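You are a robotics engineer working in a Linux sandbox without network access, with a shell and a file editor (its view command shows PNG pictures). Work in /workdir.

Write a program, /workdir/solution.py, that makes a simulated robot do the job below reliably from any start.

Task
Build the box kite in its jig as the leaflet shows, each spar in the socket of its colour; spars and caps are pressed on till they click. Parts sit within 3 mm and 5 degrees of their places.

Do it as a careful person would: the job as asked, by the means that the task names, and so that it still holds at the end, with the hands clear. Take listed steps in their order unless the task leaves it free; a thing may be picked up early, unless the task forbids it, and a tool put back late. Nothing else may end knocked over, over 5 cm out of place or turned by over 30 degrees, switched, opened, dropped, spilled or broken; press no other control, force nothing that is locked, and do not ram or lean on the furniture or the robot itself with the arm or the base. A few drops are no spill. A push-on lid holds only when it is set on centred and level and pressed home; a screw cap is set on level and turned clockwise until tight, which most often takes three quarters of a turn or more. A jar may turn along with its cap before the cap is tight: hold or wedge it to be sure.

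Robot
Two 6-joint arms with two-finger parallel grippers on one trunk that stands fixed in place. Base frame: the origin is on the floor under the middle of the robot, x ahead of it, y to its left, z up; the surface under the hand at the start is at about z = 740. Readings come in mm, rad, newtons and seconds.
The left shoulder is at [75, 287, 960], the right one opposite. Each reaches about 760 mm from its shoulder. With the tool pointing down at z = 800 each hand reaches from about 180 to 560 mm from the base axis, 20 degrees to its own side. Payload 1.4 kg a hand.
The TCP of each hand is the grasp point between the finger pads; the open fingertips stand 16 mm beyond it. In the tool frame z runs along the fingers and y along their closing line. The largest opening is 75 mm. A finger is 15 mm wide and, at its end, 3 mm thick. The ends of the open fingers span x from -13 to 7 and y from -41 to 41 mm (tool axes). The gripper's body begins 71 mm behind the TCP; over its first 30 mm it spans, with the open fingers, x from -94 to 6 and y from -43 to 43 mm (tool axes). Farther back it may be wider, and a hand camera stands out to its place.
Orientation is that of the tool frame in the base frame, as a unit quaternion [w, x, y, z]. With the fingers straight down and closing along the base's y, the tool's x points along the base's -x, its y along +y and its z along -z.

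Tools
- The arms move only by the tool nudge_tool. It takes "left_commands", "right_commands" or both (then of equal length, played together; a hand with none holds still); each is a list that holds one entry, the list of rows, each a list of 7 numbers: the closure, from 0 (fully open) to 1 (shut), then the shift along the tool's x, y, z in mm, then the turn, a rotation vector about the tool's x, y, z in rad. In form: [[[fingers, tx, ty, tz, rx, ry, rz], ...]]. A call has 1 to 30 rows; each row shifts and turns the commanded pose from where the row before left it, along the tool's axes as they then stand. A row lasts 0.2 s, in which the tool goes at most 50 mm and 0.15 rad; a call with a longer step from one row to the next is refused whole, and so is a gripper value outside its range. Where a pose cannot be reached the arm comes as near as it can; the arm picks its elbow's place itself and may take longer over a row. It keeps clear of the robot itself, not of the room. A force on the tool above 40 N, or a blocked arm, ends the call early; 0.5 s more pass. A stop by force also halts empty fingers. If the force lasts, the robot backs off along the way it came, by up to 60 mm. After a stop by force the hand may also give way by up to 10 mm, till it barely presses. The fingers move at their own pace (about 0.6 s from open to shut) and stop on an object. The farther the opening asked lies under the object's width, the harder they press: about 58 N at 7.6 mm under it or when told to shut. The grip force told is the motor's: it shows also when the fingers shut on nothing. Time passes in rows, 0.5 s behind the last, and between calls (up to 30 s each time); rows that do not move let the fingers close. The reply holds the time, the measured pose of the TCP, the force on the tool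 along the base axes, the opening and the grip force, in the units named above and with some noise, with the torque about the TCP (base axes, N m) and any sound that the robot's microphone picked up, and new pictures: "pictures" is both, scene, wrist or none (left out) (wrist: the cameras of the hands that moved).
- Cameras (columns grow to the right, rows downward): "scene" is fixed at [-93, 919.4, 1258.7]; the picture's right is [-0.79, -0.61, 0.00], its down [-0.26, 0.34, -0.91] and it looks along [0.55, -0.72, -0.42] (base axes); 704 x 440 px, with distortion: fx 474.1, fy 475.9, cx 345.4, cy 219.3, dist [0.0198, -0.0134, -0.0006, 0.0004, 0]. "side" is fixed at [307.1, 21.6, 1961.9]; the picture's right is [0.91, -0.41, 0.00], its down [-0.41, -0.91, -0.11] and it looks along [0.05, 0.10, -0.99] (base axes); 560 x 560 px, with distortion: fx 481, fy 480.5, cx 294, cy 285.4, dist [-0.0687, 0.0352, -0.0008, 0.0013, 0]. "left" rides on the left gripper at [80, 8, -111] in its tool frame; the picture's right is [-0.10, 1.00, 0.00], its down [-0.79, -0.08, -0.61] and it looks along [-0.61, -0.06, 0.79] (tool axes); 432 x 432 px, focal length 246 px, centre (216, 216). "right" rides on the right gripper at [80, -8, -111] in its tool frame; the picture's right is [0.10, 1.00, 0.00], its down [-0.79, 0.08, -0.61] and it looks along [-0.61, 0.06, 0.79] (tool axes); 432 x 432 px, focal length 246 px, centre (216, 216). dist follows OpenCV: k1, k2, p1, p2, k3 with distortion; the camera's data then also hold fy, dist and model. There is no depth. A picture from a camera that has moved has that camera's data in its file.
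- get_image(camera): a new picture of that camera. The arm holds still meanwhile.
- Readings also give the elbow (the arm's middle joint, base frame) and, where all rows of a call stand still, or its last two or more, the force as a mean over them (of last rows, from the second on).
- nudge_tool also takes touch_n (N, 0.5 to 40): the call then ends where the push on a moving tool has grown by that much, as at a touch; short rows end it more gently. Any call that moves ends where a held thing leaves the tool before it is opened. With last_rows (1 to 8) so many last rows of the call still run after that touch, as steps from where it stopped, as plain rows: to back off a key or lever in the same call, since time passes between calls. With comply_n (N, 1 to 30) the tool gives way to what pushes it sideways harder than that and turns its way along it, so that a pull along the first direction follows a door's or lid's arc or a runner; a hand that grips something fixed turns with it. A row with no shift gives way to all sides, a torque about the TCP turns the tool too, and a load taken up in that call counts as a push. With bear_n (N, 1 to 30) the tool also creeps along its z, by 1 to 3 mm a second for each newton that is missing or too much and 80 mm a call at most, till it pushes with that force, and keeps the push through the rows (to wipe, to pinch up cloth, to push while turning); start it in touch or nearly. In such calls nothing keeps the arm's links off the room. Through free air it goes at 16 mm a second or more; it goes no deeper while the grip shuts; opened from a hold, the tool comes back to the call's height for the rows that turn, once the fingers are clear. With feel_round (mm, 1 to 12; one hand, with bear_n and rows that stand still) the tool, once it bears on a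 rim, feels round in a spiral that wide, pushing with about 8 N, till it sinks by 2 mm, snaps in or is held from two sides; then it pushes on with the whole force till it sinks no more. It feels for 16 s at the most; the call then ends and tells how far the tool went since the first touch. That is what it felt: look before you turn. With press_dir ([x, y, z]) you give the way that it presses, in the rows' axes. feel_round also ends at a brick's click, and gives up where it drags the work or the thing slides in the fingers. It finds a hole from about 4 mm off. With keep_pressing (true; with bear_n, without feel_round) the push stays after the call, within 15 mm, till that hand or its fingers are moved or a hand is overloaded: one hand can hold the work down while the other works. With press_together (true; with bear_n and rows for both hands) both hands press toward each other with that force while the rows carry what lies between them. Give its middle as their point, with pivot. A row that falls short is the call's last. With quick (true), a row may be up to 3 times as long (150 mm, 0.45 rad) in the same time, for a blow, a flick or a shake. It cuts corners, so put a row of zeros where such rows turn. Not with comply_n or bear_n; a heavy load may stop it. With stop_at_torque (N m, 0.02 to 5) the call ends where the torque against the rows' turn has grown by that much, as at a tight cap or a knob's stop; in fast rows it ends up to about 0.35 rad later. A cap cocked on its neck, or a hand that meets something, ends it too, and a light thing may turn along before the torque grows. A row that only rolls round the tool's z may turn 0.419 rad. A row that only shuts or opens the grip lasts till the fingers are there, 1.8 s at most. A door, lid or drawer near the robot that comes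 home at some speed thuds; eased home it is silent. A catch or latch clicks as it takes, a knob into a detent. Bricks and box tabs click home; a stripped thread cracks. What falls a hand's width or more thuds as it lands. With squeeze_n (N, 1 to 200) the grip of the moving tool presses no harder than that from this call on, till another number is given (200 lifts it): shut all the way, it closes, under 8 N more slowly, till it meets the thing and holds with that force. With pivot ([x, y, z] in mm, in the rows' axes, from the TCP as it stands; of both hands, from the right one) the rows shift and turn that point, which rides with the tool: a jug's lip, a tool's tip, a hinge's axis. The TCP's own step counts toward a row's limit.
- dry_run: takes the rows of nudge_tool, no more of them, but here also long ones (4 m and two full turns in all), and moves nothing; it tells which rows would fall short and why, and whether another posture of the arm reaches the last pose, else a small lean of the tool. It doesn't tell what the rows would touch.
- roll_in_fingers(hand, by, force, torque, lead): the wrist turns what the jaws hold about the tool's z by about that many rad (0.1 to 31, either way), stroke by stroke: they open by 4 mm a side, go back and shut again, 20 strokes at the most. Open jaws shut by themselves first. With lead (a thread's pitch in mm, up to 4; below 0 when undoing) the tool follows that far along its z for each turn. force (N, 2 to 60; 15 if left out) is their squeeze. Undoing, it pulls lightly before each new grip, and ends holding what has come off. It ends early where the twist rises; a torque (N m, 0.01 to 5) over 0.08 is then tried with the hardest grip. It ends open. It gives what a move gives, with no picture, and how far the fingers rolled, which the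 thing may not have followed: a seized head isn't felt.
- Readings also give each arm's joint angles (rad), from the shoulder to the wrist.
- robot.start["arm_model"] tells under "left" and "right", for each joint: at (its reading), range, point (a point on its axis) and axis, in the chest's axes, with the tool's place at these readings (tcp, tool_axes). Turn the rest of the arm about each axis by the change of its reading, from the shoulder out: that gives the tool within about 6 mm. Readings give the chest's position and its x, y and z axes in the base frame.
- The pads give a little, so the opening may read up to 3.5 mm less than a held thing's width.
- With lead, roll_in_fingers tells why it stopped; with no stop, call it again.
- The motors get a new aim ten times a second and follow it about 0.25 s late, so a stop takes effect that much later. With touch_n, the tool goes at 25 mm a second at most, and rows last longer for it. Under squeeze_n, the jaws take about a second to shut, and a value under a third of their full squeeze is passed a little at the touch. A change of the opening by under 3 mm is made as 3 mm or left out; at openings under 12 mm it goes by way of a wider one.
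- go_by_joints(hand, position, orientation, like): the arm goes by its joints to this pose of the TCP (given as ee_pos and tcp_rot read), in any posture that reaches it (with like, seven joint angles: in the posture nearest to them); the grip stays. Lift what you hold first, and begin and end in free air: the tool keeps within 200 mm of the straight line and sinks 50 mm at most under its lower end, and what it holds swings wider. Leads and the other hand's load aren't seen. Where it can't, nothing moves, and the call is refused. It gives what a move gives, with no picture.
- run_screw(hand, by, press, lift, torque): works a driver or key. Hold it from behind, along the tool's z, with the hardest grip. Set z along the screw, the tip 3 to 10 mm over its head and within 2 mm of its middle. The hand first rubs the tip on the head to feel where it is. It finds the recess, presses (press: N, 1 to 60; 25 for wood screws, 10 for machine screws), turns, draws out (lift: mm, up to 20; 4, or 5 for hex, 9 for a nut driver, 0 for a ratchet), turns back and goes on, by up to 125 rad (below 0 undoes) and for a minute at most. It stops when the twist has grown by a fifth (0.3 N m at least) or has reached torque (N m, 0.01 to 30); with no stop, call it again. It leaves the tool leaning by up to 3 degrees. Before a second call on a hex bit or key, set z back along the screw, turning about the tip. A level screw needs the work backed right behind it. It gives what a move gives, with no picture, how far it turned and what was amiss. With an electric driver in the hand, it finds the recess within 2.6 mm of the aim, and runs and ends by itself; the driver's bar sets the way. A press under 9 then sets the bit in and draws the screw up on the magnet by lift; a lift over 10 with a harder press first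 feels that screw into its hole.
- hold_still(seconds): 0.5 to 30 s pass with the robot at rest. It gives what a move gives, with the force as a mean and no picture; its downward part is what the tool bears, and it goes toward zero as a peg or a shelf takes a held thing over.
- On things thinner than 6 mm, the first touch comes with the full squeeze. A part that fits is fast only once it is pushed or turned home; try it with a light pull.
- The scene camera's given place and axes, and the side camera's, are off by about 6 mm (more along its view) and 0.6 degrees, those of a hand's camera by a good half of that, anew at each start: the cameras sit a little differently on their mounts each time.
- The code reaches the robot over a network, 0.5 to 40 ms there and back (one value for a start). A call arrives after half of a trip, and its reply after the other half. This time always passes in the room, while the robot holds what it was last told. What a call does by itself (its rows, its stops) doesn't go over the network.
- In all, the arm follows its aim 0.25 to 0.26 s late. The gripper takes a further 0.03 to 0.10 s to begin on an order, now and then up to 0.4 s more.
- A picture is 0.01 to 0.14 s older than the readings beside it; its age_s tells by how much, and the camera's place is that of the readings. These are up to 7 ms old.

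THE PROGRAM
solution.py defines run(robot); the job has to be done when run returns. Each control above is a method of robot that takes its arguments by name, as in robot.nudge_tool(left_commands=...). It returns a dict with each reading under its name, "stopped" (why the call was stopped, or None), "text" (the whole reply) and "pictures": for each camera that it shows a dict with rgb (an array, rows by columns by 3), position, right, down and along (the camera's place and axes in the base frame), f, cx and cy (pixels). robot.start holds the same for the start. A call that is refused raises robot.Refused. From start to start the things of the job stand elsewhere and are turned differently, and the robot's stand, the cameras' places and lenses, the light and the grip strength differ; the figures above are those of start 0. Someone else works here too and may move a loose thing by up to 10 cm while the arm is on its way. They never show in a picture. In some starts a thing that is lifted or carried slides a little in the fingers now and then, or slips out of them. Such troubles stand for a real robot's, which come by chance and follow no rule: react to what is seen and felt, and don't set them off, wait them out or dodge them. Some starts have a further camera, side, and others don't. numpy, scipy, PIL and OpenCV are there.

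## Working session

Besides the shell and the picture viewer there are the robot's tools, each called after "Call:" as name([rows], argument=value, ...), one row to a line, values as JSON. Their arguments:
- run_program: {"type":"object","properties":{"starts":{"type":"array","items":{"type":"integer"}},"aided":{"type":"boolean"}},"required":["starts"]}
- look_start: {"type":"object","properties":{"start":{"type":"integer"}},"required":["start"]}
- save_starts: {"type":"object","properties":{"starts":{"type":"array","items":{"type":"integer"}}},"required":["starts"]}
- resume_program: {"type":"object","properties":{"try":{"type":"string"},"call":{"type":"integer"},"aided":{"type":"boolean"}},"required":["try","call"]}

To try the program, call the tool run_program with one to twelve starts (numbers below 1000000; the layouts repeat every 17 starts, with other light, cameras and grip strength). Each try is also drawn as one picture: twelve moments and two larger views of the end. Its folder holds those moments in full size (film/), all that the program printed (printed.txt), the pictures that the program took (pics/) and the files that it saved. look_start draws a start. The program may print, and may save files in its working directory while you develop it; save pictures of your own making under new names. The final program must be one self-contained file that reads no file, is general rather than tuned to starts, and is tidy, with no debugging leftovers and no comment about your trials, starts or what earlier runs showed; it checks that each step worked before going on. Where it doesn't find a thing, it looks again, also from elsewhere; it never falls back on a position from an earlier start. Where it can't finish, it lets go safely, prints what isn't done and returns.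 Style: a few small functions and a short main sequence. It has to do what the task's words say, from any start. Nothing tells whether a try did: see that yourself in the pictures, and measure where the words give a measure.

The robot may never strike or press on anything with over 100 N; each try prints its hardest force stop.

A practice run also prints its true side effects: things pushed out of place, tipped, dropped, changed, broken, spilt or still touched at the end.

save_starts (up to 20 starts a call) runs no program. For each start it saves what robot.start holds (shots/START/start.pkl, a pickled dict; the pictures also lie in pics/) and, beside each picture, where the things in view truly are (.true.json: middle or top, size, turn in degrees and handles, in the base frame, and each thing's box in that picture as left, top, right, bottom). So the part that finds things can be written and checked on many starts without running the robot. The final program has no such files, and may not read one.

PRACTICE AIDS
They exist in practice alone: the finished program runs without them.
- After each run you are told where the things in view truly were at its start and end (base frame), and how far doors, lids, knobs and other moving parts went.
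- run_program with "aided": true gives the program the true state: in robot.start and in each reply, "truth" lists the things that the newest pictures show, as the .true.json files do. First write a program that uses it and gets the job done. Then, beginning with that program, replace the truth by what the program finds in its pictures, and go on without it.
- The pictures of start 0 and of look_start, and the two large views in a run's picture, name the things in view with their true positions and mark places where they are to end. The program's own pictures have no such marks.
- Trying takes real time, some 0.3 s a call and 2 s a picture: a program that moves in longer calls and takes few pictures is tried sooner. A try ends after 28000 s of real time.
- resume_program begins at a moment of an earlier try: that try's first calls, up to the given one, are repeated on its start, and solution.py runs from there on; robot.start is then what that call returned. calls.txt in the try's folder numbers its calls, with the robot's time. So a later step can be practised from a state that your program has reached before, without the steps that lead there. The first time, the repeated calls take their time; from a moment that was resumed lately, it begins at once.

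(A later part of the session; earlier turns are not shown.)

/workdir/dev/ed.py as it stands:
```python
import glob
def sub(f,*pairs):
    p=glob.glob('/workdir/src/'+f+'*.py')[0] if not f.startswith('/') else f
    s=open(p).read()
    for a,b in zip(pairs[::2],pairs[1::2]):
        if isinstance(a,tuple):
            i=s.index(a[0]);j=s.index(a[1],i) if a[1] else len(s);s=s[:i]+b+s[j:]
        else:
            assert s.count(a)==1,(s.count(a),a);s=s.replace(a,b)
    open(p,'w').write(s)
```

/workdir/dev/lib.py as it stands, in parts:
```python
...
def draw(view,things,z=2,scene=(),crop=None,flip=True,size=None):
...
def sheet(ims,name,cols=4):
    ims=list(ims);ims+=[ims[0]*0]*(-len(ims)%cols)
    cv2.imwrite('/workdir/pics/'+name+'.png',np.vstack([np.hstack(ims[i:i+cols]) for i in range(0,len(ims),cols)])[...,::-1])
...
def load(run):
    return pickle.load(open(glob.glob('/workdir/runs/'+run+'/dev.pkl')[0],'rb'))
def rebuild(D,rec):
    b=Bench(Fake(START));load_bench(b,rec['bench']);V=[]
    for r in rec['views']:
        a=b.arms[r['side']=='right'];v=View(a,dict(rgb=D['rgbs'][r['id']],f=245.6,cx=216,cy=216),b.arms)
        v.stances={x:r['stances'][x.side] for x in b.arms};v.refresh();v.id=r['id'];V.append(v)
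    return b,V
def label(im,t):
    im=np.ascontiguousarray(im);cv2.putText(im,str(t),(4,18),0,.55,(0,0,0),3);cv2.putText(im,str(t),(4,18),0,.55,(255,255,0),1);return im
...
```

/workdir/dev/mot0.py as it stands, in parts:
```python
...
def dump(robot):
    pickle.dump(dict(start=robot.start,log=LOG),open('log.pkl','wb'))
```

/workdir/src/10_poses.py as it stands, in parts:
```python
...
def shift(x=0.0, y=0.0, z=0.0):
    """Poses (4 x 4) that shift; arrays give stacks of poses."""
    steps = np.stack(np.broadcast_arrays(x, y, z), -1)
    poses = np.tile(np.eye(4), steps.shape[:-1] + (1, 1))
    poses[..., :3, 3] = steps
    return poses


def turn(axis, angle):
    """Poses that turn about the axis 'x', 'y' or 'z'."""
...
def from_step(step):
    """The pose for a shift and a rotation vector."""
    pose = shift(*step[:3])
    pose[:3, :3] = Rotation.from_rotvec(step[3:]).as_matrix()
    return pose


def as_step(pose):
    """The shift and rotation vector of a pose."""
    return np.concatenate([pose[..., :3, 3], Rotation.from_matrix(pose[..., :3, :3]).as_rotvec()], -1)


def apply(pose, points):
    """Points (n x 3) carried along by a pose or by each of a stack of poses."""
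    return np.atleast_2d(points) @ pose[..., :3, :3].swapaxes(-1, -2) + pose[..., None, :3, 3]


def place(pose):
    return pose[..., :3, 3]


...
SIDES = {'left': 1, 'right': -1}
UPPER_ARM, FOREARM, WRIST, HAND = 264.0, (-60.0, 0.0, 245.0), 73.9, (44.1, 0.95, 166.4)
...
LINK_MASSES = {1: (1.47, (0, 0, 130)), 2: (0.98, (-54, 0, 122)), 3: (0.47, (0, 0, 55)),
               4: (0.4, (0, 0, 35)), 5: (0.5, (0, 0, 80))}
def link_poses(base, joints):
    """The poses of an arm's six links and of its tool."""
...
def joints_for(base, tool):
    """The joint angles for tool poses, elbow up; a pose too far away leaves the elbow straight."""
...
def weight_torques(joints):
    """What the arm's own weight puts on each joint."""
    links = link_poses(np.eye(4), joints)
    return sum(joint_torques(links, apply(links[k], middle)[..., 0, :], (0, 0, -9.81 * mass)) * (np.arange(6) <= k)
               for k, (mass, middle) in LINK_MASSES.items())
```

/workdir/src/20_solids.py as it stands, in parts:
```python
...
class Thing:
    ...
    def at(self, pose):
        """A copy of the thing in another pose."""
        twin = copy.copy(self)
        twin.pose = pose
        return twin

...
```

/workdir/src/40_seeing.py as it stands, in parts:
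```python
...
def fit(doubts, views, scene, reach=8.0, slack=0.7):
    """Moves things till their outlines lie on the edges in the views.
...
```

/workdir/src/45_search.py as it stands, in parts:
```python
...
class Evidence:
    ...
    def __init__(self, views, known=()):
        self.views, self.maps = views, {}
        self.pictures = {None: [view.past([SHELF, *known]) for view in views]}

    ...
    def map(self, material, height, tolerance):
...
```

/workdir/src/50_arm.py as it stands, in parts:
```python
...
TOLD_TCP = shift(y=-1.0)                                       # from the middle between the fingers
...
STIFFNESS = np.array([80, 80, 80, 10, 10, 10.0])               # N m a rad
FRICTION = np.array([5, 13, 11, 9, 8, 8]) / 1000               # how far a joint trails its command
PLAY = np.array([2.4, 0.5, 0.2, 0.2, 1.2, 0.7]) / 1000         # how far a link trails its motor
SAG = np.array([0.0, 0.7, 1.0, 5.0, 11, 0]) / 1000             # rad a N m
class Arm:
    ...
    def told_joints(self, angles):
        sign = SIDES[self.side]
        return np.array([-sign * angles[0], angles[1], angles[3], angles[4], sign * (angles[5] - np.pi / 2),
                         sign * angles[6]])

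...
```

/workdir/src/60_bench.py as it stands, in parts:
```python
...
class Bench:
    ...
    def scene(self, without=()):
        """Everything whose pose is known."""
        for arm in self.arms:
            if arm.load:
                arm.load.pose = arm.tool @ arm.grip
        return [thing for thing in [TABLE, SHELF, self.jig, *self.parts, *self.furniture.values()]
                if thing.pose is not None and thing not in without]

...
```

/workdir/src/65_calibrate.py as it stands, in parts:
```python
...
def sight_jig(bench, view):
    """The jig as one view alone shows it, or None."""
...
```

```bash
cd /workdir/dev; sed -i 's/^JIGS=.*/JIGS={0:(420,115),2:(420,65),4:(470,65),9:(420,15),7:(520,115),13:(470,65)}/' lib.py; cat > c9.py <<'E'
from lib import *
ims=[]
for st in (4,7,13):
    D=load(f'015_start{st}');b,V=rebuild(D,D['marks']['cal2'])
    for i,v in enumerate(V):
        s=sight_jig(b,v)
        if s:
            e=as_step(inv(b.jig.pose)@v.camera@s[1]);r=s[2]@e
            if abs(r).max()>3.5: print(st,i,v.arm.side,e*[1,1,1,57,57,57],r,v.stances[v.arm][0]);ims.append(label(draw(v,[b.jig.at(v.camera@s[1])],scene=b.scene(),crop=(place(b.jig.pose),260),size=450),(st,i)))
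sheet(ims[:8],'c1',4)
E
python3 c9.py
```

```text
4 27 right [-1.    1.53 -0.07  0.11  0.07  0.15] [-2.08  5.35 -1.19  1.47 -0.1   0.31] [ 0.73  0.55  2.49 -1.04 -0.16 -1.21]
4 32 left [-6.93  7.28  6.35  0.89  0.62  0.27] [-11.79   3.72  -0.1   -1.79  -5.91   1.  ] [ 0.07  0.19  2.26  0.18 -0.96  0.25]
4 34 left [ 1.81 -0.02  0.6   0.27  0.1   0.03] [ 6.03  0.28  0.37  0.48 -1.02  0.58] [-0.31  1.03  0.64  1.46 -0.22  1.83]
4 35 left [-0.53  0.59  1.04  0.21  0.49 -0.08] [-0.9   2.46  3.18  1.48  3.55 -1.21] [-1.1   1.13  0.82  1.44  0.91  1.22]
7 22 right [-1.3   0.73  0.26 -0.14  0.02  0.13] [-1.37  3.52 -0.4  -0.53 -0.54  0.37] [ 1.16  0.31  2.04  0.1  -0.72  0.06]
7 25 right [-1.27  1.72  0.74  0.02 -0.03  0.05] [-4.01  5.77  0.03  1.88 -0.6   0.18] [ 0.67  1.06  0.57  1.18 -0.04 -1.32]
7 36 left [ 5.58  1.73  1.41 -0.   -0.29  0.44] [18.78  6.11  4.44  1.23 -6.7   3.99] [-0.32  0.95  0.61  1.45  0.12  1.83]
13 21 right [-3.82  0.15  2.92 -0.31 -1.34 -0.32] [-5.49  0.92  0.52  0.87 -8.01 -0.89] [ 1.14  0.49  1.48  0.79 -0.54 -0.49]
13 22 right [-14.77   2.11   6.86  -0.09  -0.11  -0.01] [-14.8   -2.33  -0.87  -5.3   -9.27   0.72] [ 1.28  0.8   1.09  1.2  -0.79 -1.95]
13 23 right [-1.68 -0.16  0.92  0.27 -1.49  0.02] [-2.23 -0.41 -0.37  0.66 -7.92 -0.92] [ 1.22  0.03  2.17  0.22 -0.73 -1.8 ]
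13 25 right [ 0.92  0.87  0.63 -0.11  0.44 -0.03] [ 2.29  0.53  4.1  -1.09  2.43 -0.93] [ 0.4   0.21  2.13 -0.01  0.56 -0.42]
13 27 right [-9.81 -7.38  7.91 -0.55  0.32 -0.19] [-10.65  -2.13  -0.9    5.56  -5.01   0.4 ] [ 1.32 -0.03  2.43 -0.08 -0.73  0.61]
13 32 left [-7.06  1.1   4.22  0.47 -1.21  0.38] [-6.79 -1.98  0.48 -0.77 -9.79  0.59] [-1.02 -0.39  2.52  0.32  0.62  0.22]
13 33 left [-0.23 -0.13 -1.66 -0.05 -2.32  0.09] [ -0.24  -0.27  -4.91  -0.46 -11.83   0.68] [-1.18 -0.01  2.24  0.48  0.74  1.82]
13 35 left [ 0.07  1.09 -0.24  0.42 -0.   -0.06] [ 0.23  3.81 -0.33  2.37 -0.14 -0.83] [-0.86  1.03  0.77  1.42  0.28 -0.58]
13 36 left [3.39 0.59 0.4  0.03 0.27 0.22] [11.28  2.59 -0.49 -0.23 -1.69  2.11] [-0.31  0.98  0.73  1.41 -0.23  1.89]
13 37 left [-4.65  0.74  3.5   0.84  0.03  0.62] [-7.33 -1.54 -1.06 -0.11 -2.63  2.56] [-0.13 -0.19  2.42  0.3  -0.31  1.  ]
```

View /workdir/pics/c1.png

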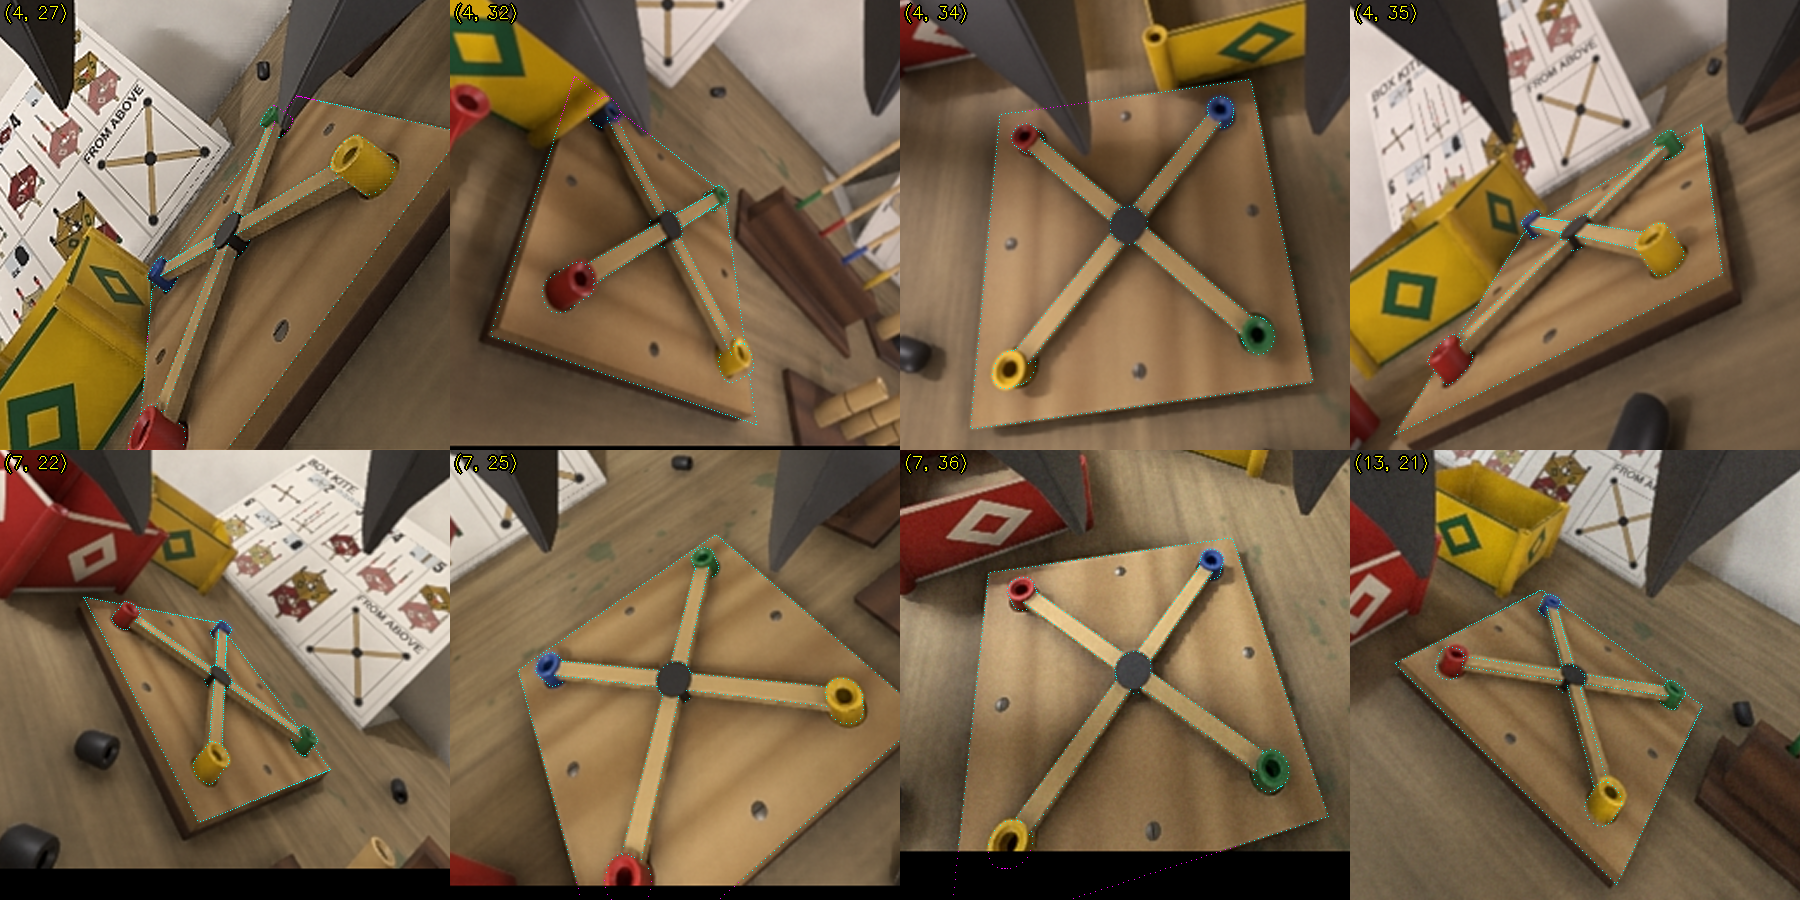

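```bash
cd /workdir/dev; python3 - <<'E'
from ed import sub
sub('65','def sight_jig(bench, view):\n    """The jig as one view alone shows it, or None."""','def sight_jig(bench, view, off):\n    """The jig, which may be off by so much, as one view alone shows it; or None."""',
"fit([(jig, guess, (10, 10, 10, 0.05, 0.05, 0.05))], [view], bench.scene([bench.jig]), reach=10, slack=0.1)","fit([(jig, guess, np.repeat((off, off / 200), 3))], [view], bench.scene([bench.jig]), reach=off, slack=0.1)",
"def calibrate_arms(bench, views):","def calibrate_arms(bench, views, off):","sight_jig(bench, view) for","sight_jig(bench, view, off) for")
E
cat > c9.py <<'E'
from lib import *
ims=[]
for st in (0,4,7,13):
    D=load(f'015_start{st}');b,V=rebuild(D,D['marks']['cal2'])
    calibrate_arms(b,V,4);calibrate_arms(b,V,2.5)
    for i,v in enumerate(V):
        s=sight_jig(b,v,2.5)
        if s:
            e=as_step(inv(b.jig.pose)@v.camera@s[1]);r=s[2]@e
            if abs(r).max()>3: print(st,i,v.arm.side,e*[1,1,1,57,57,57],r,v.stances[v.arm][0],v.stances[v.arm][1])
        elif i>=20: print(st,i,'none',v.stances[v.arm][0])
    C=D['calls'];k=[i for i,c in enumerate(C) if c[1].get('pictures')]
    print([round(float(max(norm(np.subtract(C[i][2][s+'_ee_pos'],C[i-1][2][s+'_ee_pos'])) for s in SIDES)),1) for i in k])
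E
python3 c9.py
```

```text
cal [13, 14] 38 rms 0.74 2.9 [430.58 114.65 770.    -0.     0.    -0.  ] [array([ 0.05, -0.15,  0.23, -3.19, -0.27,  1.15]), array([-0.07, -0.06,  0.42, -2.88, -0.11, -1.21])]
cal [13, 14] 38 rms 0.73 2.9 [430.58 114.65 770.    -0.     0.    -0.  ] [array([ 0.05, -0.15,  0.23, -3.19, -0.27,  1.15]), array([-0.07, -0.06,  0.42, -2.88, -0.11, -1.21])]
[0.1, 0.0, 0.0, 0.0, 0.0, 0.1, 0.0, 0.0, 0.0, 0.1, 0.0, 0.0, 0.1, 0.0, 0.0, 0.0, 0.1, 0.0, 0.0, 0.0, 0.0, 0.1, 0.0, 0.0, 0.1, 0.2, 0.0, 0.2, 0.1, 0.0, 0.0, 0.0, 0.1, 0.1, 0.0, 0.0, 0.0, 0.0]
cal [15, 16] 38 rms 1.09 6.5 [468.41  68.1  770.     0.     0.     0.01] [array([0.1 , 0.34, 0.02, 2.21, 0.3 , 2.46]), array([ 0.01,  0.19, -0.39, -1.9 ,  1.51, -0.96])]
cal [15, 16] 38 rms 1.08 6.6 [468.44  68.1  770.     0.     0.     0.01] [array([0.1 , 0.35, 0.02, 2.21, 0.3 , 2.46]), array([ 0.01,  0.19, -0.39, -1.9 ,  1.51, -0.96])]
4 27 right [-0.97  1.52 -0.09  0.11  0.06  0.14] [-2.05  5.31 -1.22  1.43 -0.13  0.28] [ 0.73  0.55  2.49 -1.04 -0.16 -1.21] [-1. -1.  1.  1.  1.  1.]
4 34 left [ 1.96 -0.11  0.27  0.18 -0.07  0.06] [ 6.56 -0.05 -0.39  0.19 -1.89  0.78] [-0.31  1.03  0.64  1.46 -0.22  1.83] [ 1.  1. -1.  1. -1.  1.]
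[0.0, 0.1, 0.0, 0.0, 0.0, 0.0, 0.0, 0.0, 0.0, 0.1, 0.0, 0.0, 0.1, 0.0, 0.0, 0.0, 0.0, 0.0, 0.0, 0.0, 0.0, 0.0, 0.0, 0.0, 0.0, 0.0, 0.0, 0.1, 0.0, 0.0, 0.0, 0.0, 0.0, 0.0, 0.0, 0.2, 0.0, 0.0]
cal [15, 14] 38 rms 1.96 18.5 [521.75 112.94 770.     0.     0.    -0.  ] [array([ 0.07, -0.22,  0.75,  1.78, -0.77, -3.59]), array([ 0.15, -0.33,  0.14, -3.71, -1.63,  0.76])]
cal [15, 14] 38 rms 1.89 18.1 [521.78 112.92 770.     0.     0.    -0.  ] [array([ 0.07, -0.23,  0.75,  1.79, -0.77, -3.59]), array([ 0.15, -0.34,  0.14, -3.7 , -1.63,  0.76])]
7 19 right [ 0.   -1.39  1.24 -0.01 -0.06 -0.11] [ 0.01 -3.02 -0.23  0.57 -0.72 -0.39] [0.73 0.56 0.78 1.44 0.05 0.47] [-1.  1. -1.  1.  1.  1.]
7 22 right [-1.17  0.77  0.19 -0.12  0.01  0.13] [-1.34  3.48 -0.42 -0.5  -0.53  0.37] [ 1.16  0.31  2.04  0.1  -0.72  0.06] [-1. -1.  1. -1.  1.  1.]
7 25 right [-1.26  1.7   0.72  0.02 -0.03  0.05] [-4.    5.76  0.03  1.78 -0.58  0.17] [ 0.67  1.06  0.57  1.18 -0.04 -1.32] [-1.  1. -1.  1.  1.  1.]
7 29 left [-1.08  0.03 -0.12  0.24  0.31 -0.05] [-3.18 -1.2  -1.51  1.02  1.12 -0.07] [ 0.02  0.67  1.28  1.07 -0.62  0.03] [-1.  1. -1. -1. -1.  1.]
7 32 left [0.07 1.08 0.46 0.01 0.03 0.08] [0.09 3.36 1.16 0.35 0.41 0.04] [-0.81 -0.27  2.43  0.28  0.6   0.2 ] [ 1. -1.  1. -1. -1. -1.]
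7 36 left [ 5.48  1.47  1.6   0.08 -0.37  0.38] [17.96  3.11  4.66  2.88 -6.98  1.79] [-0.32  0.95  0.61  1.45  0.12  1.83] [ 1.  1. -1.  1. -1.  1.]
[0.0, 0.0, 0.0, 0.0, 0.2, 0.0, 0.0, 0.0, 0.4, 0.0, 0.0, 0.0, 0.0, 0.0, 0.0, 0.1, 0.0, 0.0, 0.1, 0.0, 0.3, 0.0, 0.6, 0.0, 0.1, 0.1, 0.0, 0.0, 0.0, 0.0, 0.1, 0.0, 0.0, 0.0, 0.0, 0.0, 0.0, 0.0]
cal [14, 15] 38 rms 1.52 10.8 [453.17  66.75 770.     0.     0.     0.01] [array([-0.18,  0.17,  0.48,  2.72,  0.41, -0.85]), array([0.13, 0.34, 0.21, 4.24, 0.67, 2.23])]
cal [14, 15] 38 rms 1.31 10.8 [453.27  66.75 770.     0.     0.     0.01] [array([-0.17,  0.16,  0.48,  2.72,  0.41, -0.85]), array([0.13, 0.47, 0.01, 4.24, 0.75, 2.26])]
13 19 right [ 1.24 -0.05 -0.61  0.24 -0.38 -0.  ] [ 3.21 -1.39  0.01  0.61 -1.53  0.5 ] [0.73 0.56 0.78 1.42 0.05 0.47] [-1.  1. -1. -1.  1.  1.]
13 21 right [ 0.83 -0.38  0.74 -0.01 -0.1  -0.02] [ 1.44 -1.37  3.33 -0.36 -0.02  0.14] [ 1.14  0.49  1.48  0.79 -0.54 -0.49] [-1. -1.  1. -1.  1. -1.]
13 30 none [ 0.27  0.63  1.62  1.05 -1.01 -1.89]
13 36 left [ 3.24  0.42  0.84  0.05 -0.04  0.29] [10.82  1.94  0.51 -0.19 -2.53  2.66] [-0.31  0.98  0.73  1.41 -0.23  1.89] [-1.  1. -1.  1. -1.  1.]
[0.0, 0.0, 0.0, 0.0, 0.0, 0.0, 0.0, 0.0, 0.1, 0.0, 0.0, 0.1, 0.0, 0.0, 0.0, 0.0, 0.0, 0.1, 0.0, 0.0, 0.0, 0.0, 0.1, 0.7, 0.0, 0.2, 0.1, 0.0, 0.0, 0.3, 0.0, 0.0, 0.0, 0.0, 0.0, 0.0, 0.0, 0.0]
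```

```bash
cd /workdir/dev; cat > c10.py <<'E'
from lib import *
out={}
for run in ['015_start%d'%s for s in (0,4,7,13)]+['014_start%d'%s for s in (0,2,4,9)]:
    D=load(run);b,V=rebuild(D,D['marks']['cal2'])
    if run[2]=='4': b.parts=[]
    for off in (4,2.5): calibrate_arms(b,V,off)
    S=[s for s in (sight_jig(b,v,2.5) for v in V) if s]
    st=int(run[9:]);o=out.setdefault(st,dict(jig=as_step(b.jig.pose),guess=[a.mount_guess for a in b.arms],data=[[],[]]))
    for v,seen,w in S: o['data'][v.arm.side=='right'].append((*v.stances[v.arm][:2],seen,w))
pickle.dump(out,open('c10.pkl','wb'))
E
python3 c10.py >/dev/null; cat > c11.py <<'E'
from lib import *
O=pickle.load(open('c10.pkl','rb'))
names=['link%d.%s'%(l,a) for l in range(1,7) for a in 'x y z rx ry rz'.split()]+['%s%d'%(k,j+1) for k in ('gain','sin','cos','play','gplay','sag2','sin2','cos2') for j in range(6)]+['off%d.%s'%(l+1,a) for l in range(6) for a in 'xyz']
SG=np.array(([1.5]*3+[.008]*3)*6+[.006]*18+[.003]*12+[.0005]*3+[.004]*3+[.004]*12+[.0005]*9+[.004]*9)
def moments(q):
    L=link_poses(np.eye(4),q);M=[]
    for j in range(6):
        m=sum(np.cross(apply(L[k],c)[:,0]-place(L[j]),(0,0,-9.81*w))/1000 for k,(w,c) in LINK_MASSES.items() if k>=j);M.append(np.einsum('nij,ni->nj',L[j][:,:3,:3],m))
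    return M
def fk(base,q,ex,M):
    q=q.T;steps=[base@turn('z',q[0]),shift(20)@turn('y',q[1]),shift(z=UPPER_ARM)@turn('y',q[2]),shift(*FOREARM)@turn('y',q[3]),shift(z=WRIST)@turn('x',-q[4]),turn('z',-q[5])]
    T=np.eye(4)
    for s,e,m,c in zip(steps,ex[:36].reshape(6,6),M,ex[84:].reshape(6,3)): r=m*c;T=T@s@from_step(e)@turn('x',r[:,0])@turn('y',r[:,1])@turn('z',r[:,2])
    return T@shift(*HAND)
LIN={}
for st,o in O.items():
    data=[list(map(np.array,zip(*d))) for d in o['data']];W=[weight_torques(d[0]) for d in data];MM=[moments(d[0]) for d in data];n=len(SG)
    def f(v):
        J=from_step(o['jig']+v[:6]*(50,50,.01,.001,.001,.3));E=[]
        for sg,g,own,ex,(r,p,seen,w),wt,M in zip((1,-1),o['guess'],v[7:55].reshape(2,4,6),v[55:].reshape(2,-1)*SG,data,W,MM):
            base=shift(60,300*sg,960+10*v[6])@from_step(own[0]*(12,3,3,.003,.015,0));x=ex[36:84].reshape(8,6)
            q=r+own[1]*(.008,.01,.01,.06,.03,.06)+(SAG+own[2]*(0,.0005,.001,.003,.004,0))*wt-PLAY*p+x[0]*r+x[1]*np.sin(r)+x[2]*np.cos(r)+x[3]*p+x[4]*np.tanh(wt/.1)+x[5]*wt*abs(wt)/np.r_[1,8,5,1,1,1]+x[6]*np.sin(2*r)+x[7]*np.cos(2*r)
            E.append(np.einsum('nij,nj->ni',w,as_step(inv(J)@fk(base,q,ex,M)@g[0]@from_step(g[1]@own[3])@seen)).ravel())
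        return np.concatenate(E)
    x=np.r_[least_squares(lambda v:np.r_[v,f(np.r_[v,np.zeros(2*n)])],np.zeros(55)).x,np.zeros(2*n)];r=f(x);A=np.array([(f(x+1e-3*e)-r)/1e-3 for e in np.eye(len(x))]).T;LIN[st]=(A,A@x-r)
def ev(sel,show=False):
    tot=[];idx=list(range(55))+[55+i for i in sel]+[55+n+i for i in sel]
    for st,(A,y) in LIN.items():
        B=A[:,idx];H=B.T@B+np.eye(len(idx));x=np.linalg.solve(H,B.T@y);r=y-B@x;tot.append(r@r+x@x+np.linalg.slogdet(H)[1])
        if show: print(st,len(y),'rms %.2f max %.1f'%(r.std(),abs(r).max()),x[55:].reshape(2,-1).round(1).tolist())
    return sum(tot)
sel=[];ev(sel,True)
for k in range(7):
    b0=ev(sel);g=sorted((ev(sel+[i])-b0,i) for i in range(n) if i not in sel);print([(names[i],round(d)) for d,i in g[:6]]);sel.append(g[0][1])
ev(sel,True)
for grp in ('link','gain','sin1 sin3 sin4 sin5 sin6 cos','play','gplay','off'): print(grp,ev([i for i in range(n) if names[i].startswith(tuple(grp.split()))])-ev([]))
E
python3 c11.py
```

```text
0 318 rms 0.84 max 3.3 [[], []]
4 360 rms 1.03 max 5.0 [[], []]
7 174 rms 1.71 max 12.0 [[], []]
13 174 rms 1.24 max 7.6 [[], []]
2 162 rms 0.92 max 3.1 [[], []]
9 162 rms 0.92 max 3.2 [[], []]
[('play1', -198), ('gplay5', -101), ('link2.z', -59), ('link2.rz', -48), ('sin25', -46), ('link6.y', -44)]
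[('link3.rz', -76), ('link2.z', -56), ('gplay5', -51), ('link6.y', -50), ('sin3', -39), ('link2.rz', -26)]
[('link2.z', -59), ('link6.y', -51), ('sin3', -32), ('gplay5', -24), ('link6.rx', -19), ('off6.y', -19)]
[('link6.y', -45), ('gplay4', -31), ('link6.rx', -18), ('gplay5', -14), ('off6.y', -11), ('off6.x', -10)]
[('gplay4', -35), ('gplay5', -14), ('off6.y', -10), ('off6.x', -9), ('cos5', -8), ('link4.z', -6)]
[('sin3', -58), ('cos23', -37), ('cos2', -14), ('gplay5', -12), ('off6.y', -10), ('sin22', -8)]
[('gplay5', -15), ('cos5', -5), ('off6.y', -4), ('sin25', -3), ('off5.y', -3), ('sag25', -3)]
0 318 rms 0.67 max 2.0 [[-0.3, -0.1, 0.3, -0.5, 0.2, -0.0, 0.3], [-0.2, 0.1, -0.4, -0.6, -0.0, -0.1, 0.5]]
4 360 rms 0.84 max 4.5 [[-0.3, -0.0, -0.7, -0.6, 1.0, -0.4, 0.4], [-0.2, 0.2, -0.2, -0.5, 0.2, -0.3, 0.3]]
7 174 rms 1.13 max 4.4 [[-0.8, -0.5, -1.1, -0.6, 2.2, -2.4, 0.4], [0.0, 0.1, -0.4, -0.5, -0.0, -0.8, -0.1]]
13 174 rms 0.96 max 4.3 [[-0.2, -0.3, -1.3, 0.1, 1.1, -1.4, -0.2], [-0.3, 0.1, -0.9, -0.5, 1.1, -0.0, 0.4]]
2 162 rms 0.58 max 1.9 [[-0.3, -0.0, -0.0, -0.7, 0.8, -0.1, 0.8], [-0.3, 0.1, 0.0, -0.7, 0.2, -0.2, 0.5]]
9 162 rms 0.56 max 1.6 [[-0.2, 0.2, 0.1, -0.9, 0.7, 0.0, 0.9], [-0.1, 0.0, -0.7, -0.7, 0.6, 0.0, 0.5]]
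link 39.58796285981316
gain 89.50334149914306
sin1 sin3 sin4 sin5 sin6 cos 62.7818875265275
play -77.40883775718976
gplay -112.89336274927928
off -0.260170681609452
```

```bash
cd /workdir/dev; python3 - <<'E'
s=open('c10.py').read()
s=s.replace("    for v,seen,w in S: o['data'][v.arm.side=='right'].append((*v.stances[v.arm][:2],seen,w))","""    cmd={a.side:a.command for a in b.arms};L=[]
    for name,kw,r in D['calls'][:D['marks']['cal2']['bench']['call']][::-1]:
        for a in b.arms:
            if a.side+'_commands' in kw:
                if kw.get('pictures'): L.append(joints_for(a.given_base,cmd[a.side]@inv(TOLD_TCP)))
                for row in kw[a.side+'_commands'][0][::-1]: cmd[a.side]=cmd[a.side]@inv(from_step(np.array(row[1:])))
    L=L[::-1]
    for v,seen,w in S: o['data'][v.arm.side=='right'].append((*v.stances[v.arm][:2],seen,w,L[V.index(v)]-v.stances[v.arm][0]))""")
open('c10.py','w').write(s)
E
python3 c10.py >/dev/null; cat > c12.py <<'E'
from lib import *
O=pickle.load(open('c10.pkl','rb'))
print(np.array([np.r_[d[4]*1000,weight_torques(d[0])] for d in O[7]['data'][0]]))
def go(mode,t0,show=False):
  tot=[];mx=[]
  for st,o in O.items():
    data=[list(map(np.array,zip(*d))) for d in o['data']];W=[weight_torques(d[0]) for d in data]
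    def f(v):
        J=from_step(o['jig']+v[:6]*(50,50,.01,.001,.001,.3));E=[v]
        for sg,g,own,(r,p,seen,w,lag),wt in zip((1,-1),o['guess'],v[7:].reshape(2,5,6),data,W):
            base=shift(60,300*sg,960+10*v[6])@from_step(own[0]*(12,3,3,.003,.015,0))
            tau=wt-STIFFNESS*(lag if mode else FRICTION*p)
            q=r+own[1]*(.008,.01,.01,.06,.03,.06)+(np.array([.7,.7,.7,4,4,4])/1000+own[2]*(.0005,.0005,.0005,.003,.003,.003))*tau+(.0015+.0015*own[4])*np.tanh(tau/t0)
            E.append(np.einsum('nij,nj->ni',w,as_step(inv(J)@link_poses(base,q)[-1]@g[0]@from_step(g[1]@own[3])@seen)).ravel())
        return np.concatenate(E)
    s=least_squares(f,np.zeros(67));tot.append(2*s.cost);mx.append(abs(s.fun).max())
    if show:
        for own in s.x[7:].reshape(2,5,6): print(st,np.array([.7,.7,.7,4,4,4])+own[2]*(.5,.5,.5,3,3,3),1.5+1.5*own[4])
  print(mode,t0,round(sum(tot)),np.array(tot).round(),np.array(mx))
for mode in (0,1):
    for a,c in ((.02,.02),(.1,.02),(.1,.1),(.3,.1),(.3,.3),(.6,.2)): go(mode,np.repeat((a,c),3))
go(1,np.repeat((.3,.1),3),True)
E
python3 c12.py
```

```text
[[ -0.4    7.29  -7.34   5.5   -9.47  -1.72   0.     6.64   4.65   0.32   0.03  -0.  ]
 [ -3.91  -8.49   3.88   3.13   4.2  -11.27   0.     5.     4.66   0.19  -0.     0.  ]
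 [ -0.93  12.8  -13.51   4.92  -4.99 -10.53   0.     6.96   4.67   0.36   0.04   0.  ]
 [ -3.68   1.16   4.43  -1.3    7.92   5.67   0.     7.06   4.64   0.34  -0.07  -0.  ]
 [ -5.96 -12.54   7.26  -1.75  -4.87  -5.32   0.     6.63   4.67   0.22   0.    -0.  ]
 [ -0.8    3.64   0.86   1.07  12.8   10.86   0.     8.39   4.61   0.47  -0.08   0.  ]
 [ -1.1   13.88 -10.31  -1.55 -14.15  -5.04   0.     9.76   4.79   0.15   0.31   0.  ]
 [ -5.    16.1  -11.     6.77  11.08 -10.78   0.    11.31   4.55  -0.09  -0.12   0.  ]
 [ -5.63 -19.96  10.33  -5.28  12.23   6.83   0.     7.67   4.93   0.27  -0.36  -0.  ]
 [  6.82 -16.4   13.25 -10.31 -11.29  -2.37   0.     3.19   5.31   0.87  -0.23  -0.  ]
 [  5.26   8.47   6.81 -10.42  -8.37  -8.91   0.     5.15   4.36   1.02   0.02   0.  ]
 [  7.31 -11.   -10.26  10.38  -6.43   9.6    0.     4.53   5.07   0.8    0.12   0.  ]
 [ -5.84   7.26   3.16   2.06  14.69   2.7    0.     6.85   3.43   0.52  -0.42  -0.  ]
 [  5.72  11.88 -14.47  12.03  -7.57   2.81   0.    11.13   4.64   0.19  -0.06   0.  ]
 [  6.48 -15.82   6.44   1.62 -13.3   -8.3    0.     9.2    4.64   0.18   0.43  -0.  ]]
0 [0.02 0.02 0.02 0.02 0.02 0.02] 1425 [187. 348. 484. 226. 101.  79.] [ 2.94  4.19 11.25  5.49  2.51  2.57]
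0 [0.1  0.1  0.1  0.02 0.02 0.02] 1423 [187. 348. 484. 226. 101.  77.] [ 2.94  4.19 11.25  5.49  2.51  2.36]
0 [0.1 0.1 0.1 0.1 0.1 0.1] 1417 [176. 353. 482. 227.  97.  81.] [ 2.5   4.77 11.3   6.1   2.49  2.26]
0 [0.3 0.3 0.3 0.1 0.1 0.1] 1415 [176. 352. 483. 229.  98.  78.] [ 2.5   4.78 11.3   6.1   2.48  1.84]
0 [0.3 0.3 0.3 0.3 0.3 0.3] 1486 [178. 366. 489. 240. 110. 104.] [ 2.45  4.87 10.85  6.91  2.48  1.9 ]
0 [0.6 0.6 0.6 0.2 0.2 0.2] 1473 [178. 363. 490. 239. 109.  95.] [ 2.51  4.97 11.09  6.6   2.46  2.09]
1 [0.02 0.02 0.02 0.02 0.02 0.02] 1669 [217. 352. 573. 233. 173. 121.] [ 5.54  4.68 11.73  6.15  3.85  3.14]
1 [0.1  0.1  0.1  0.02 0.02 0.02] 1589 [206. 327. 544. 233. 169. 111.] [ 4.35  4.69 11.63  6.15  3.95  2.8 ]
1 [0.1 0.1 0.1 0.1 0.1 0.1] 1554 [200. 310. 536. 236. 149. 122.] [ 4.43  5.2  11.75  6.97  3.33  3.3 ]
1 [0.3 0.3 0.3 0.1 0.1 0.1] 1591 [220. 343. 531. 245. 137. 115.] [ 3.62  5.25 11.59  6.98  3.17  2.26]
1 [0.3 0.3 0.3 0.3 0.3 0.3] 1701 [226. 369. 554. 251. 159. 141.] [ 3.71  5.1  11.01  7.23  3.03  2.47]
1 [0.6 0.6 0.6 0.2 0.2 0.2] 1757 [255. 409. 543. 268. 145. 137.] [ 3.86  5.32 11.19  7.18  2.62  2.63]
0 [0.62 0.96 0.69 5.15 4.2  3.84] [3.15 1.4  1.6  1.11 1.9  1.41]
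0 [0.4  0.6  0.49 2.93 6.49 3.4 ] [3.4  1.58 1.6  0.55 1.9  0.61]
4 [0.37 0.96 0.51 4.88 3.82 4.02] [3.71 1.6  1.5  0.88 2.22 1.69]
4 [0.38 0.59 0.56 3.91 2.7  3.21] [ 3.62  1.64  1.31  0.11  2.51 -0.09]
7 [0.67 1.13 0.16 7.06 1.89 4.09] [ 4.08  1.49  1.6  -0.2   3.94  1.96]
7 [1.08 0.74 0.8  5.77 6.39 3.5 ] [1.95 1.59 1.45 1.45 2.27 0.59]
13 [0.58 0.63 0.72 3.08 4.37 4.03] [ 3.04  1.51  1.61 -0.99  1.77  1.12]
13 [0.55 0.88 0.3  1.8  5.65 3.95] [3.64 1.5  1.47 1.68 2.41 1.06]
2 [1.26 0.23 0.59 3.04 1.28 3.74] [2.53 1.67 1.42 2.58 3.37 1.46]
2 [0.85 0.52 0.2  3.39 6.26 3.9 ] [3.51 1.52 1.39 1.66 2.63 1.48]
9 [0.91 0.66 0.49 3.9  3.16 3.89] [3.55 1.58 1.66 1.6  2.9  1.38]
9 [0.74 0.62 0.71 6.91 1.37 4.32] [2.72 1.52 1.54 0.61 2.51 2.1 ]
1 [0.3 0.3 0.3 0.1 0.1 0.1] 1591 [220. 343. 531. 245. 137. 115.] [ 3.62  5.25 11.59  6.98  3.17  2.26]
```

```bash
cd /workdir/dev; cat > c12.py <<'E'
from lib import *
O=pickle.load(open('c10.pkl','rb'))
def go(ex,show=False):
  tot=[];mx=[];sig=np.zeros(12)
  for k,v in ex.items(): sig[k]=v
  for st,o in O.items():
    data=[list(map(np.array,zip(*d))) for d in o['data']];W=[weight_torques(d[0]) for d in data]
    def f(v):
        J=from_step(o['jig']+v[:6]*(50,50,.01,.001,.001,.3));E=[v]
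        for sg,g,own,(r,p,seen,w,lag),wt in zip((1,-1),o['guess'],v[7:].reshape(2,7,6),data,W):
            base=shift(60,300*sg,960+10*v[6])@from_step(own[0]*(12,3,3,.003,.015,0));x=own[5:].ravel()*sig
            tau=wt-STIFFNESS*FRICTION*p
            q=r+own[1]*(.008,.01+sig[9],.01+sig[9],.06,.03,.06)+(np.array([.7,.7,.7,4,4,4])/1000+own[2]*(.0005,.0005,.0005,.003,.003,.003))*tau+(np.array([3,2,2,1,2.4,1.2])/1000+.001*own[4])*np.tanh(tau/.1)
            s=seen.copy();s[:,2,3]*=1+x[6];s[:,:2,3]+=x[7:9]*s[:,2,3:]
            E.append(np.einsum('nij,nj->ni',w,as_step(inv(J)@link_poses(base,q)[-1]@from_step(x[:6])@g[0]@from_step(g[1]@own[3])@s)).ravel())
        return np.concatenate(E)
    s=least_squares(f,np.zeros(91));tot.append(2*s.cost);mx.append(abs(s.fun).max())
    if show:
        for own in s.x[7:].reshape(2,7,6): print(st,own[5:].ravel()*sig*[1,1,1,57,57,57,100,246,246,1,1,1],own[1,1:3]*(.01+sig[9])*57)
  print(ex,round(sum(tot)),np.array(tot).round(),np.array(mx))
go({});go({6:.01});go({7:.01,8:.01});go({9:.03});go({0:3,1:3,2:3},1);go({3:.02,4:.02});go({0:3,1:3,2:3,3:.02,4:.02},1);go({6:.01,7:.01,8:.01},1)
E
python3 c12.py
```

```text
{} 1422 [177. 353. 485. 230.  96.  82.] [ 2.51  4.79 11.3   6.31  2.49  2.28]
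{6: 0.01} 1408 [176. 352. 476. 229.  93.  82.] [ 2.51  4.81 10.82  6.31  2.5   2.27]
{7: 0.01, 8: 0.01} 1339 [165. 333. 464. 221.  85.  71.] [ 2.23  4.77 11.12  6.42  2.2   2.16]
{9: 0.03} 1417 [177. 352. 484. 229.  95.  81.] [ 2.51  4.79 11.32  6.32  2.49  2.26]
0 [-0.27 -0.74 -0.65 -0.    0.   -0.    0.    0.   -0.    0.   -0.    0.  ] [-0.21  0.11]
0 [-0.17 -1.14 -0.62  0.    0.    0.    0.    0.    0.    0.    0.    0.  ] [0.21 0.26]
4 [-0.02 -0.91 -1.17  0.    0.   -0.   -0.    0.    0.    0.   -0.   -0.  ] [0.19 0.  ]
4 [-0.99 -0.84  0.45  0.    0.    0.    0.    0.    0.    0.    0.    0.  ] [ 0.3  -0.52]
7 [ 0.39 -0.11 -0.56  0.    0.    0.   -0.   -0.    0.    0.   -0.   -0.  ] [-0.17  0.34]
7 [-0.33 -1.1   0.06  0.    0.    0.    0.    0.    0.    0.    0.    0.  ] [-0.09 -0.04]
13 [ 0.14  0.47 -0.54 -0.   -0.    0.    0.   -0.    0.   -0.   -0.    0.  ] [-0.19  0.33]
13 [-0.13 -0.84 -1.63  0.    0.    0.    0.    0.    0.    0.    0.    0.  ] [-0.14 -0.09]
2 [-0.18 -1.12 -0.44 -0.    0.   -0.    0.   -0.    0.   -0.    0.    0.  ] [ 0.2  -0.03]
2 [-0.4  -1.18  0.2   0.    0.    0.    0.    0.    0.    0.    0.    0.  ] [ 0.15 -0.42]
9 [-0.45 -1.08 -0.98 -0.    0.    0.   -0.    0.   -0.    0.    0.    0.  ] [0.12 0.56]
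9 [-0.19 -1.15 -0.91  0.    0.    0.    0.    0.    0.    0.    0.    0.  ] [-0.    0.28]
{0: 3, 1: 3, 2: 3} 1301 [156. 322. 471. 216.  75.  61.] [ 2.17  5.13 11.32  6.02  2.22  1.74]
{3: 0.02, 4: 0.02} 1401 [175. 345. 476. 227.  95.  81.] [ 2.95  4.74 11.18  6.35  2.26  2.24]
0 [-0.25 -0.76 -0.66  0.07  0.05  0.    0.    0.   -0.   -0.    0.    0.  ] [-0.21  0.11]
0 [-0.21 -1.12 -0.63 -0.08 -0.1   0.    0.    0.    0.    0.    0.    0.  ] [0.21 0.26]
4 [-0.09 -1.   -1.22  0.25 -0.14 -0.   -0.   -0.   -0.    0.   -0.   -0.  ] [ 0.19 -0.  ]
4 [-0.83 -0.85  0.45  0.02  0.31  0.    0.    0.    0.    0.    0.    0.  ] [ 0.31 -0.52]
7 [ 0.31 -0.15 -0.6   0.17 -0.26 -0.    0.   -0.   -0.   -0.    0.   -0.  ] [-0.19  0.35]
7 [-0.27 -1.07  0.02 -0.17  0.27  0.    0.    0.    0.    0.    0.    0.  ] [-0.09 -0.05]
13 [ 0.11  0.49 -0.51 -0.09 -0.11  0.   -0.   -0.    0.   -0.   -0.    0.  ] [-0.2   0.32]
13 [-0.06 -0.84 -1.64  0.08  0.24  0.    0.    0.    0.    0.    0.    0.  ] [-0.14 -0.1 ]
2 [-0.18 -1.13 -0.43 -0.   -0.09 -0.   -0.   -0.   -0.   -0.    0.    0.  ] [ 0.19 -0.03]
2 [-0.39 -1.17  0.23  0.08 -0.    0.    0.    0.    0.    0.    0.    0.  ] [ 0.16 -0.42]
9 [-0.44 -1.08 -0.97 -0.07  0.02 -0.    0.   -0.    0.    0.   -0.    0.  ] [0.12 0.56]
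9 [-0.19 -1.18 -0.91 -0.11  0.04  0.    0.    0.    0.    0.    0.    0.  ] [-0.    0.28]
{0: 3, 1: 3, 2: 3, 3: 0.02, 4: 0.02} 1283 [155. 316. 464. 213.  74.  60.] [ 2.18  5.07 11.24  6.05  2.22  1.72]
0 [-0.    0.    0.    0.    0.    0.    0.04 -0.6   0.47  0.    0.   -0.  ] [-0.18  0.11]
0 [-0.    0.    0.    0.    0.    0.   -0.03 -0.45  0.2   0.    0.    0.  ] [0.18 0.29]
4 [ 0.    0.    0.    0.   -0.    0.   -0.12 -0.83  0.57  0.    0.    0.  ] [ 0.2 -0. ]
4 [ 0.   -0.    0.   -0.    0.    0.    0.14 -0.31 -0.33  0.    0.    0.  ] [ 0.36 -0.53]
7 [-0.   -0.    0.    0.   -0.   -0.    0.31 -0.85  0.69  0.    0.    0.  ] [-0.06  0.24]
7 [-0.    0.    0.    0.   -0.    0.   -0.11 -0.41  0.35  0.    0.    0.  ] [-0.03 -0.07]
13 [-0.    0.    0.   -0.    0.   -0.   -0.02 -0.44  0.24  0.   -0.    0.  ] [-0.19  0.33]
13 [-0.    0.   -0.   -0.    0.   -0.   -0.2  -0.45  0.69  0.    0.    0.  ] [-0.02 -0.09]
2 [ 0.   -0.   -0.    0.   -0.    0.   -0.02 -0.8   0.23 -0.   -0.    0.  ] [ 0.21 -0.01]
2 [-0.    0.    0.    0.   -0.    0.    0.29 -0.61 -0.17  0.    0.    0.  ] [ 0.11 -0.44]
9 [ 0.   -0.   -0.    0.    0.   -0.   -0.04 -0.61  0.2   0.   -0.   -0.  ] [0.13 0.57]
9 [ 0.    0.    0.   -0.   -0.    0.   -0.15 -0.76  0.44  0.    0.    0.  ] [0.01 0.31]
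{6: 0.01, 7: 0.01, 8: 0.01} 1326 [164. 331. 459. 219.  82.  71.] [ 2.23  4.77 10.81  6.42  2.2   2.19]
```

```bash
cd /workdir/dev; cat > c12.py <<'E'
from lib import *
O=pickle.load(open('c10.pkl','rb'))
def go(cx,c3,t0,mode,show=False,fr=1):
  tot=[];mx=[];LINK_MASSES[5]=(.5,(cx,0,80));LINK_MASSES[3]=(.47,(c3,0,55))
  for st,o in O.items():
    data=[list(map(np.array,zip(*d))) for d in o['data']];W=[weight_torques(d[0]) for d in data]
    def f(v):
        J=from_step(o['jig']+v[:6]*(50,50,.01,.001,.001,.3));E=[v]
        for sg,g,own,(r,p,seen,w,lag),wt in zip((1,-1),o['guess'],v[7:].reshape(2,5,6),data,W):
            base=shift(60,300*sg,960+10*v[6])@from_step(own[0]*(12,3,3,.003,.015,0))
            tau=wt-STIFFNESS*(lag if mode else FRICTION*p)*np.r_[1,1,1,fr,fr,fr]
            q=r+own[1]*(.008,.01,.01,.06,.03,.06)+(np.array([.7,.7,.7,2,2,2])/1000+own[2]*(.0005,.0005,.0005,.002,.002,.002))*tau+(.003+.0015*own[4])*np.tanh(tau/t0)
            E.append(np.einsum('nij,nj->ni',w,as_step(inv(J)@link_poses(base,q)[-1]@shift(y=-1)@g[0]@from_step(g[1]@own[3])@seen)).ravel())
        return np.concatenate(E)
    s=least_squares(f,np.zeros(67),max_nfev=6,method='lm');tot.append(2*s.cost);mx.append(abs(s.fun).max())
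    if show:
        for own in s.x[7:].reshape(2,5,6): print(st,np.array([.7,.7,.7,2,2,2])+own[2]*(.5,.5,.5,2,2,2),3+1.5*own[4])
  print(cx,c3,t0,mode,fr,round(sum(tot)),np.array(tot).round(),np.array(mx),flush=True)
if __name__=='__main__':
  for cx in (0,15,30):
    for c3 in (-20,0,20): go(cx,c3,.05,0)
E
sed -i 's/,max_nfev=6,method=.lm.//' c12.py; time python3 c12.py
```

```text
0 -20 0.05 0 1 1408 [169. 324. 487. 262.  84.  82.] [ 2.24  5.24 11.56  8.27  2.25  2.59]
0 0 0.05 0 1 1419 [179. 348. 487. 248.  87.  70.] [ 2.63  4.85 11.61  6.44  2.24  2.47]
0 20 0.05 0 1 1431 [182. 349. 489. 248.  88.  76.] [ 2.78  4.93 10.97  6.44  2.24  2.15]
15 -20 0.05 0 1 1397 [158. 321. 501. 257.  87.  73.] [ 2.26  4.81 11.61  8.3   2.1   2.56]
15 0 0.05 0 1 1431 [166. 351. 501. 252.  90.  70.] [ 2.28  5.03 11.64  6.79  2.1   2.47]
15 20 0.05 0 1 1475 [182. 352. 512. 257.  91.  80.] [ 2.3   4.86 11.61  7.06  2.09  2.32]
30 -20 0.05 0 1 1423 [160. 344. 497. 251.  98.  73.] [ 2.28  4.58 11.39  8.14  2.27  1.74]
30 0 0.05 0 1 1504 [177. 376. 505. 263. 100.  83.] [ 2.29  4.99 11.46  7.64  2.19  1.79]
30 20 0.05 0 1 1527 [190. 377. 505. 262. 106.  87.] [ 2.3   4.55 11.44  7.39  2.22  1.85]
real	0m19.469s
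user	0m37.385s
sys	0m0.140s
```

```bash
cd /workdir/dev; cat > c9.py <<'E'
from lib import *
ims=[]
for st,i in ((7,36),(13,36),(7,25),(4,27)):
    D=load(f'015_start{st}');b,V=rebuild(D,D['marks']['cal2']);v=V[i]
    C=D['calls'];k=[i for i,c in enumerate(C) if c[1].get('pictures')][i];s=v.arm.side
    for c in C[k-2:k+1]: r=c[2];print(len(c[1][s+'_commands'][0]),r['t'],v.arm.told_joints(r[s+'_joint angles']).round(3).tolist(),r[s+'_wrist_force'],r[s+'_wrist_torque'])
    print(v.stances[v.arm][0].round(3).tolist())
    ims.append(draw(v,[b.jig]+b.parts,scene=b.scene(),size=864))
sheet(ims[:2],'c1',2)
E
python3 c9.py
```

```text
30 260.0 [-0.365, 0.916, 0.724, 1.347, 0.185, 1.822] [-12.0, 5.7, -2.9] [0.02, -0.06, -0.03]
7 261.9 [-0.321, 0.956, 0.602, 1.452, 0.12, 1.827] [0.9, -0.8, 0.0] [0.05, 0.0, 0.0]
1 262.6 [-0.321, 0.956, 0.602, 1.452, 0.12, 1.827] [0.4, -1.0, -0.1] [0.04, 0.01, -0.02]
[-0.321, 0.953, 0.609, 1.448, 0.12, 1.827]
30 257.1 [-0.18, 0.614, 1.243, 1.169, 0.033, 1.632] [-6.9, 1.7, -2.5] [-0.01, -0.05, -0.05]
14 260.5 [-0.316, 0.977, 0.733, 1.414, -0.227, 1.894] [-6.4, 2.4, -1.0] [0.03, -0.04, -0.02]
1 261.2 [-0.316, 0.977, 0.733, 1.414, -0.227, 1.894] [-6.8, 2.6, -1.1] [0.05, -0.08, -0.05]
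[-0.315, 0.977, 0.734, 1.414, -0.228, 1.895]
1 149.2 [1.253, 0.771, 1.443, 0.522, -1.096, -1.922] [0.8, -5.3, 0.9] [0.01, 0.02, 0.01]
25 154.8 [0.672, 1.058, 0.564, 1.185, -0.035, -1.323] [-6.4, -3.9, -0.8] [0.03, -0.05, -0.04]
1 155.5 [0.672, 1.058, 0.564, 1.185, -0.035, -1.323] [-5.6, -4.9, -1.7] [-0.01, -0.08, -0.09]
[0.671, 1.057, 0.567, 1.184, -0.036, -1.322]
1 169.4 [1.159, 0.613, 1.979, -0.11, -1.071, -1.484] [0.6, 0.9, 1.7] [-0.04, 0.05, 0.05]
27 175.5 [0.73, 0.552, 2.487, -1.04, -0.162, -1.208] [-0.1, 0.3, 1.9] [-0.07, 0.02, 0.05]
1 176.2 [0.73, 0.552, 2.487, -1.04, -0.162, -1.208] [2.0, 0.5, 1.8] [-0.05, 0.02, 0.0]
[0.729, 0.551, 2.488, -1.041, -0.163, -1.209]
```

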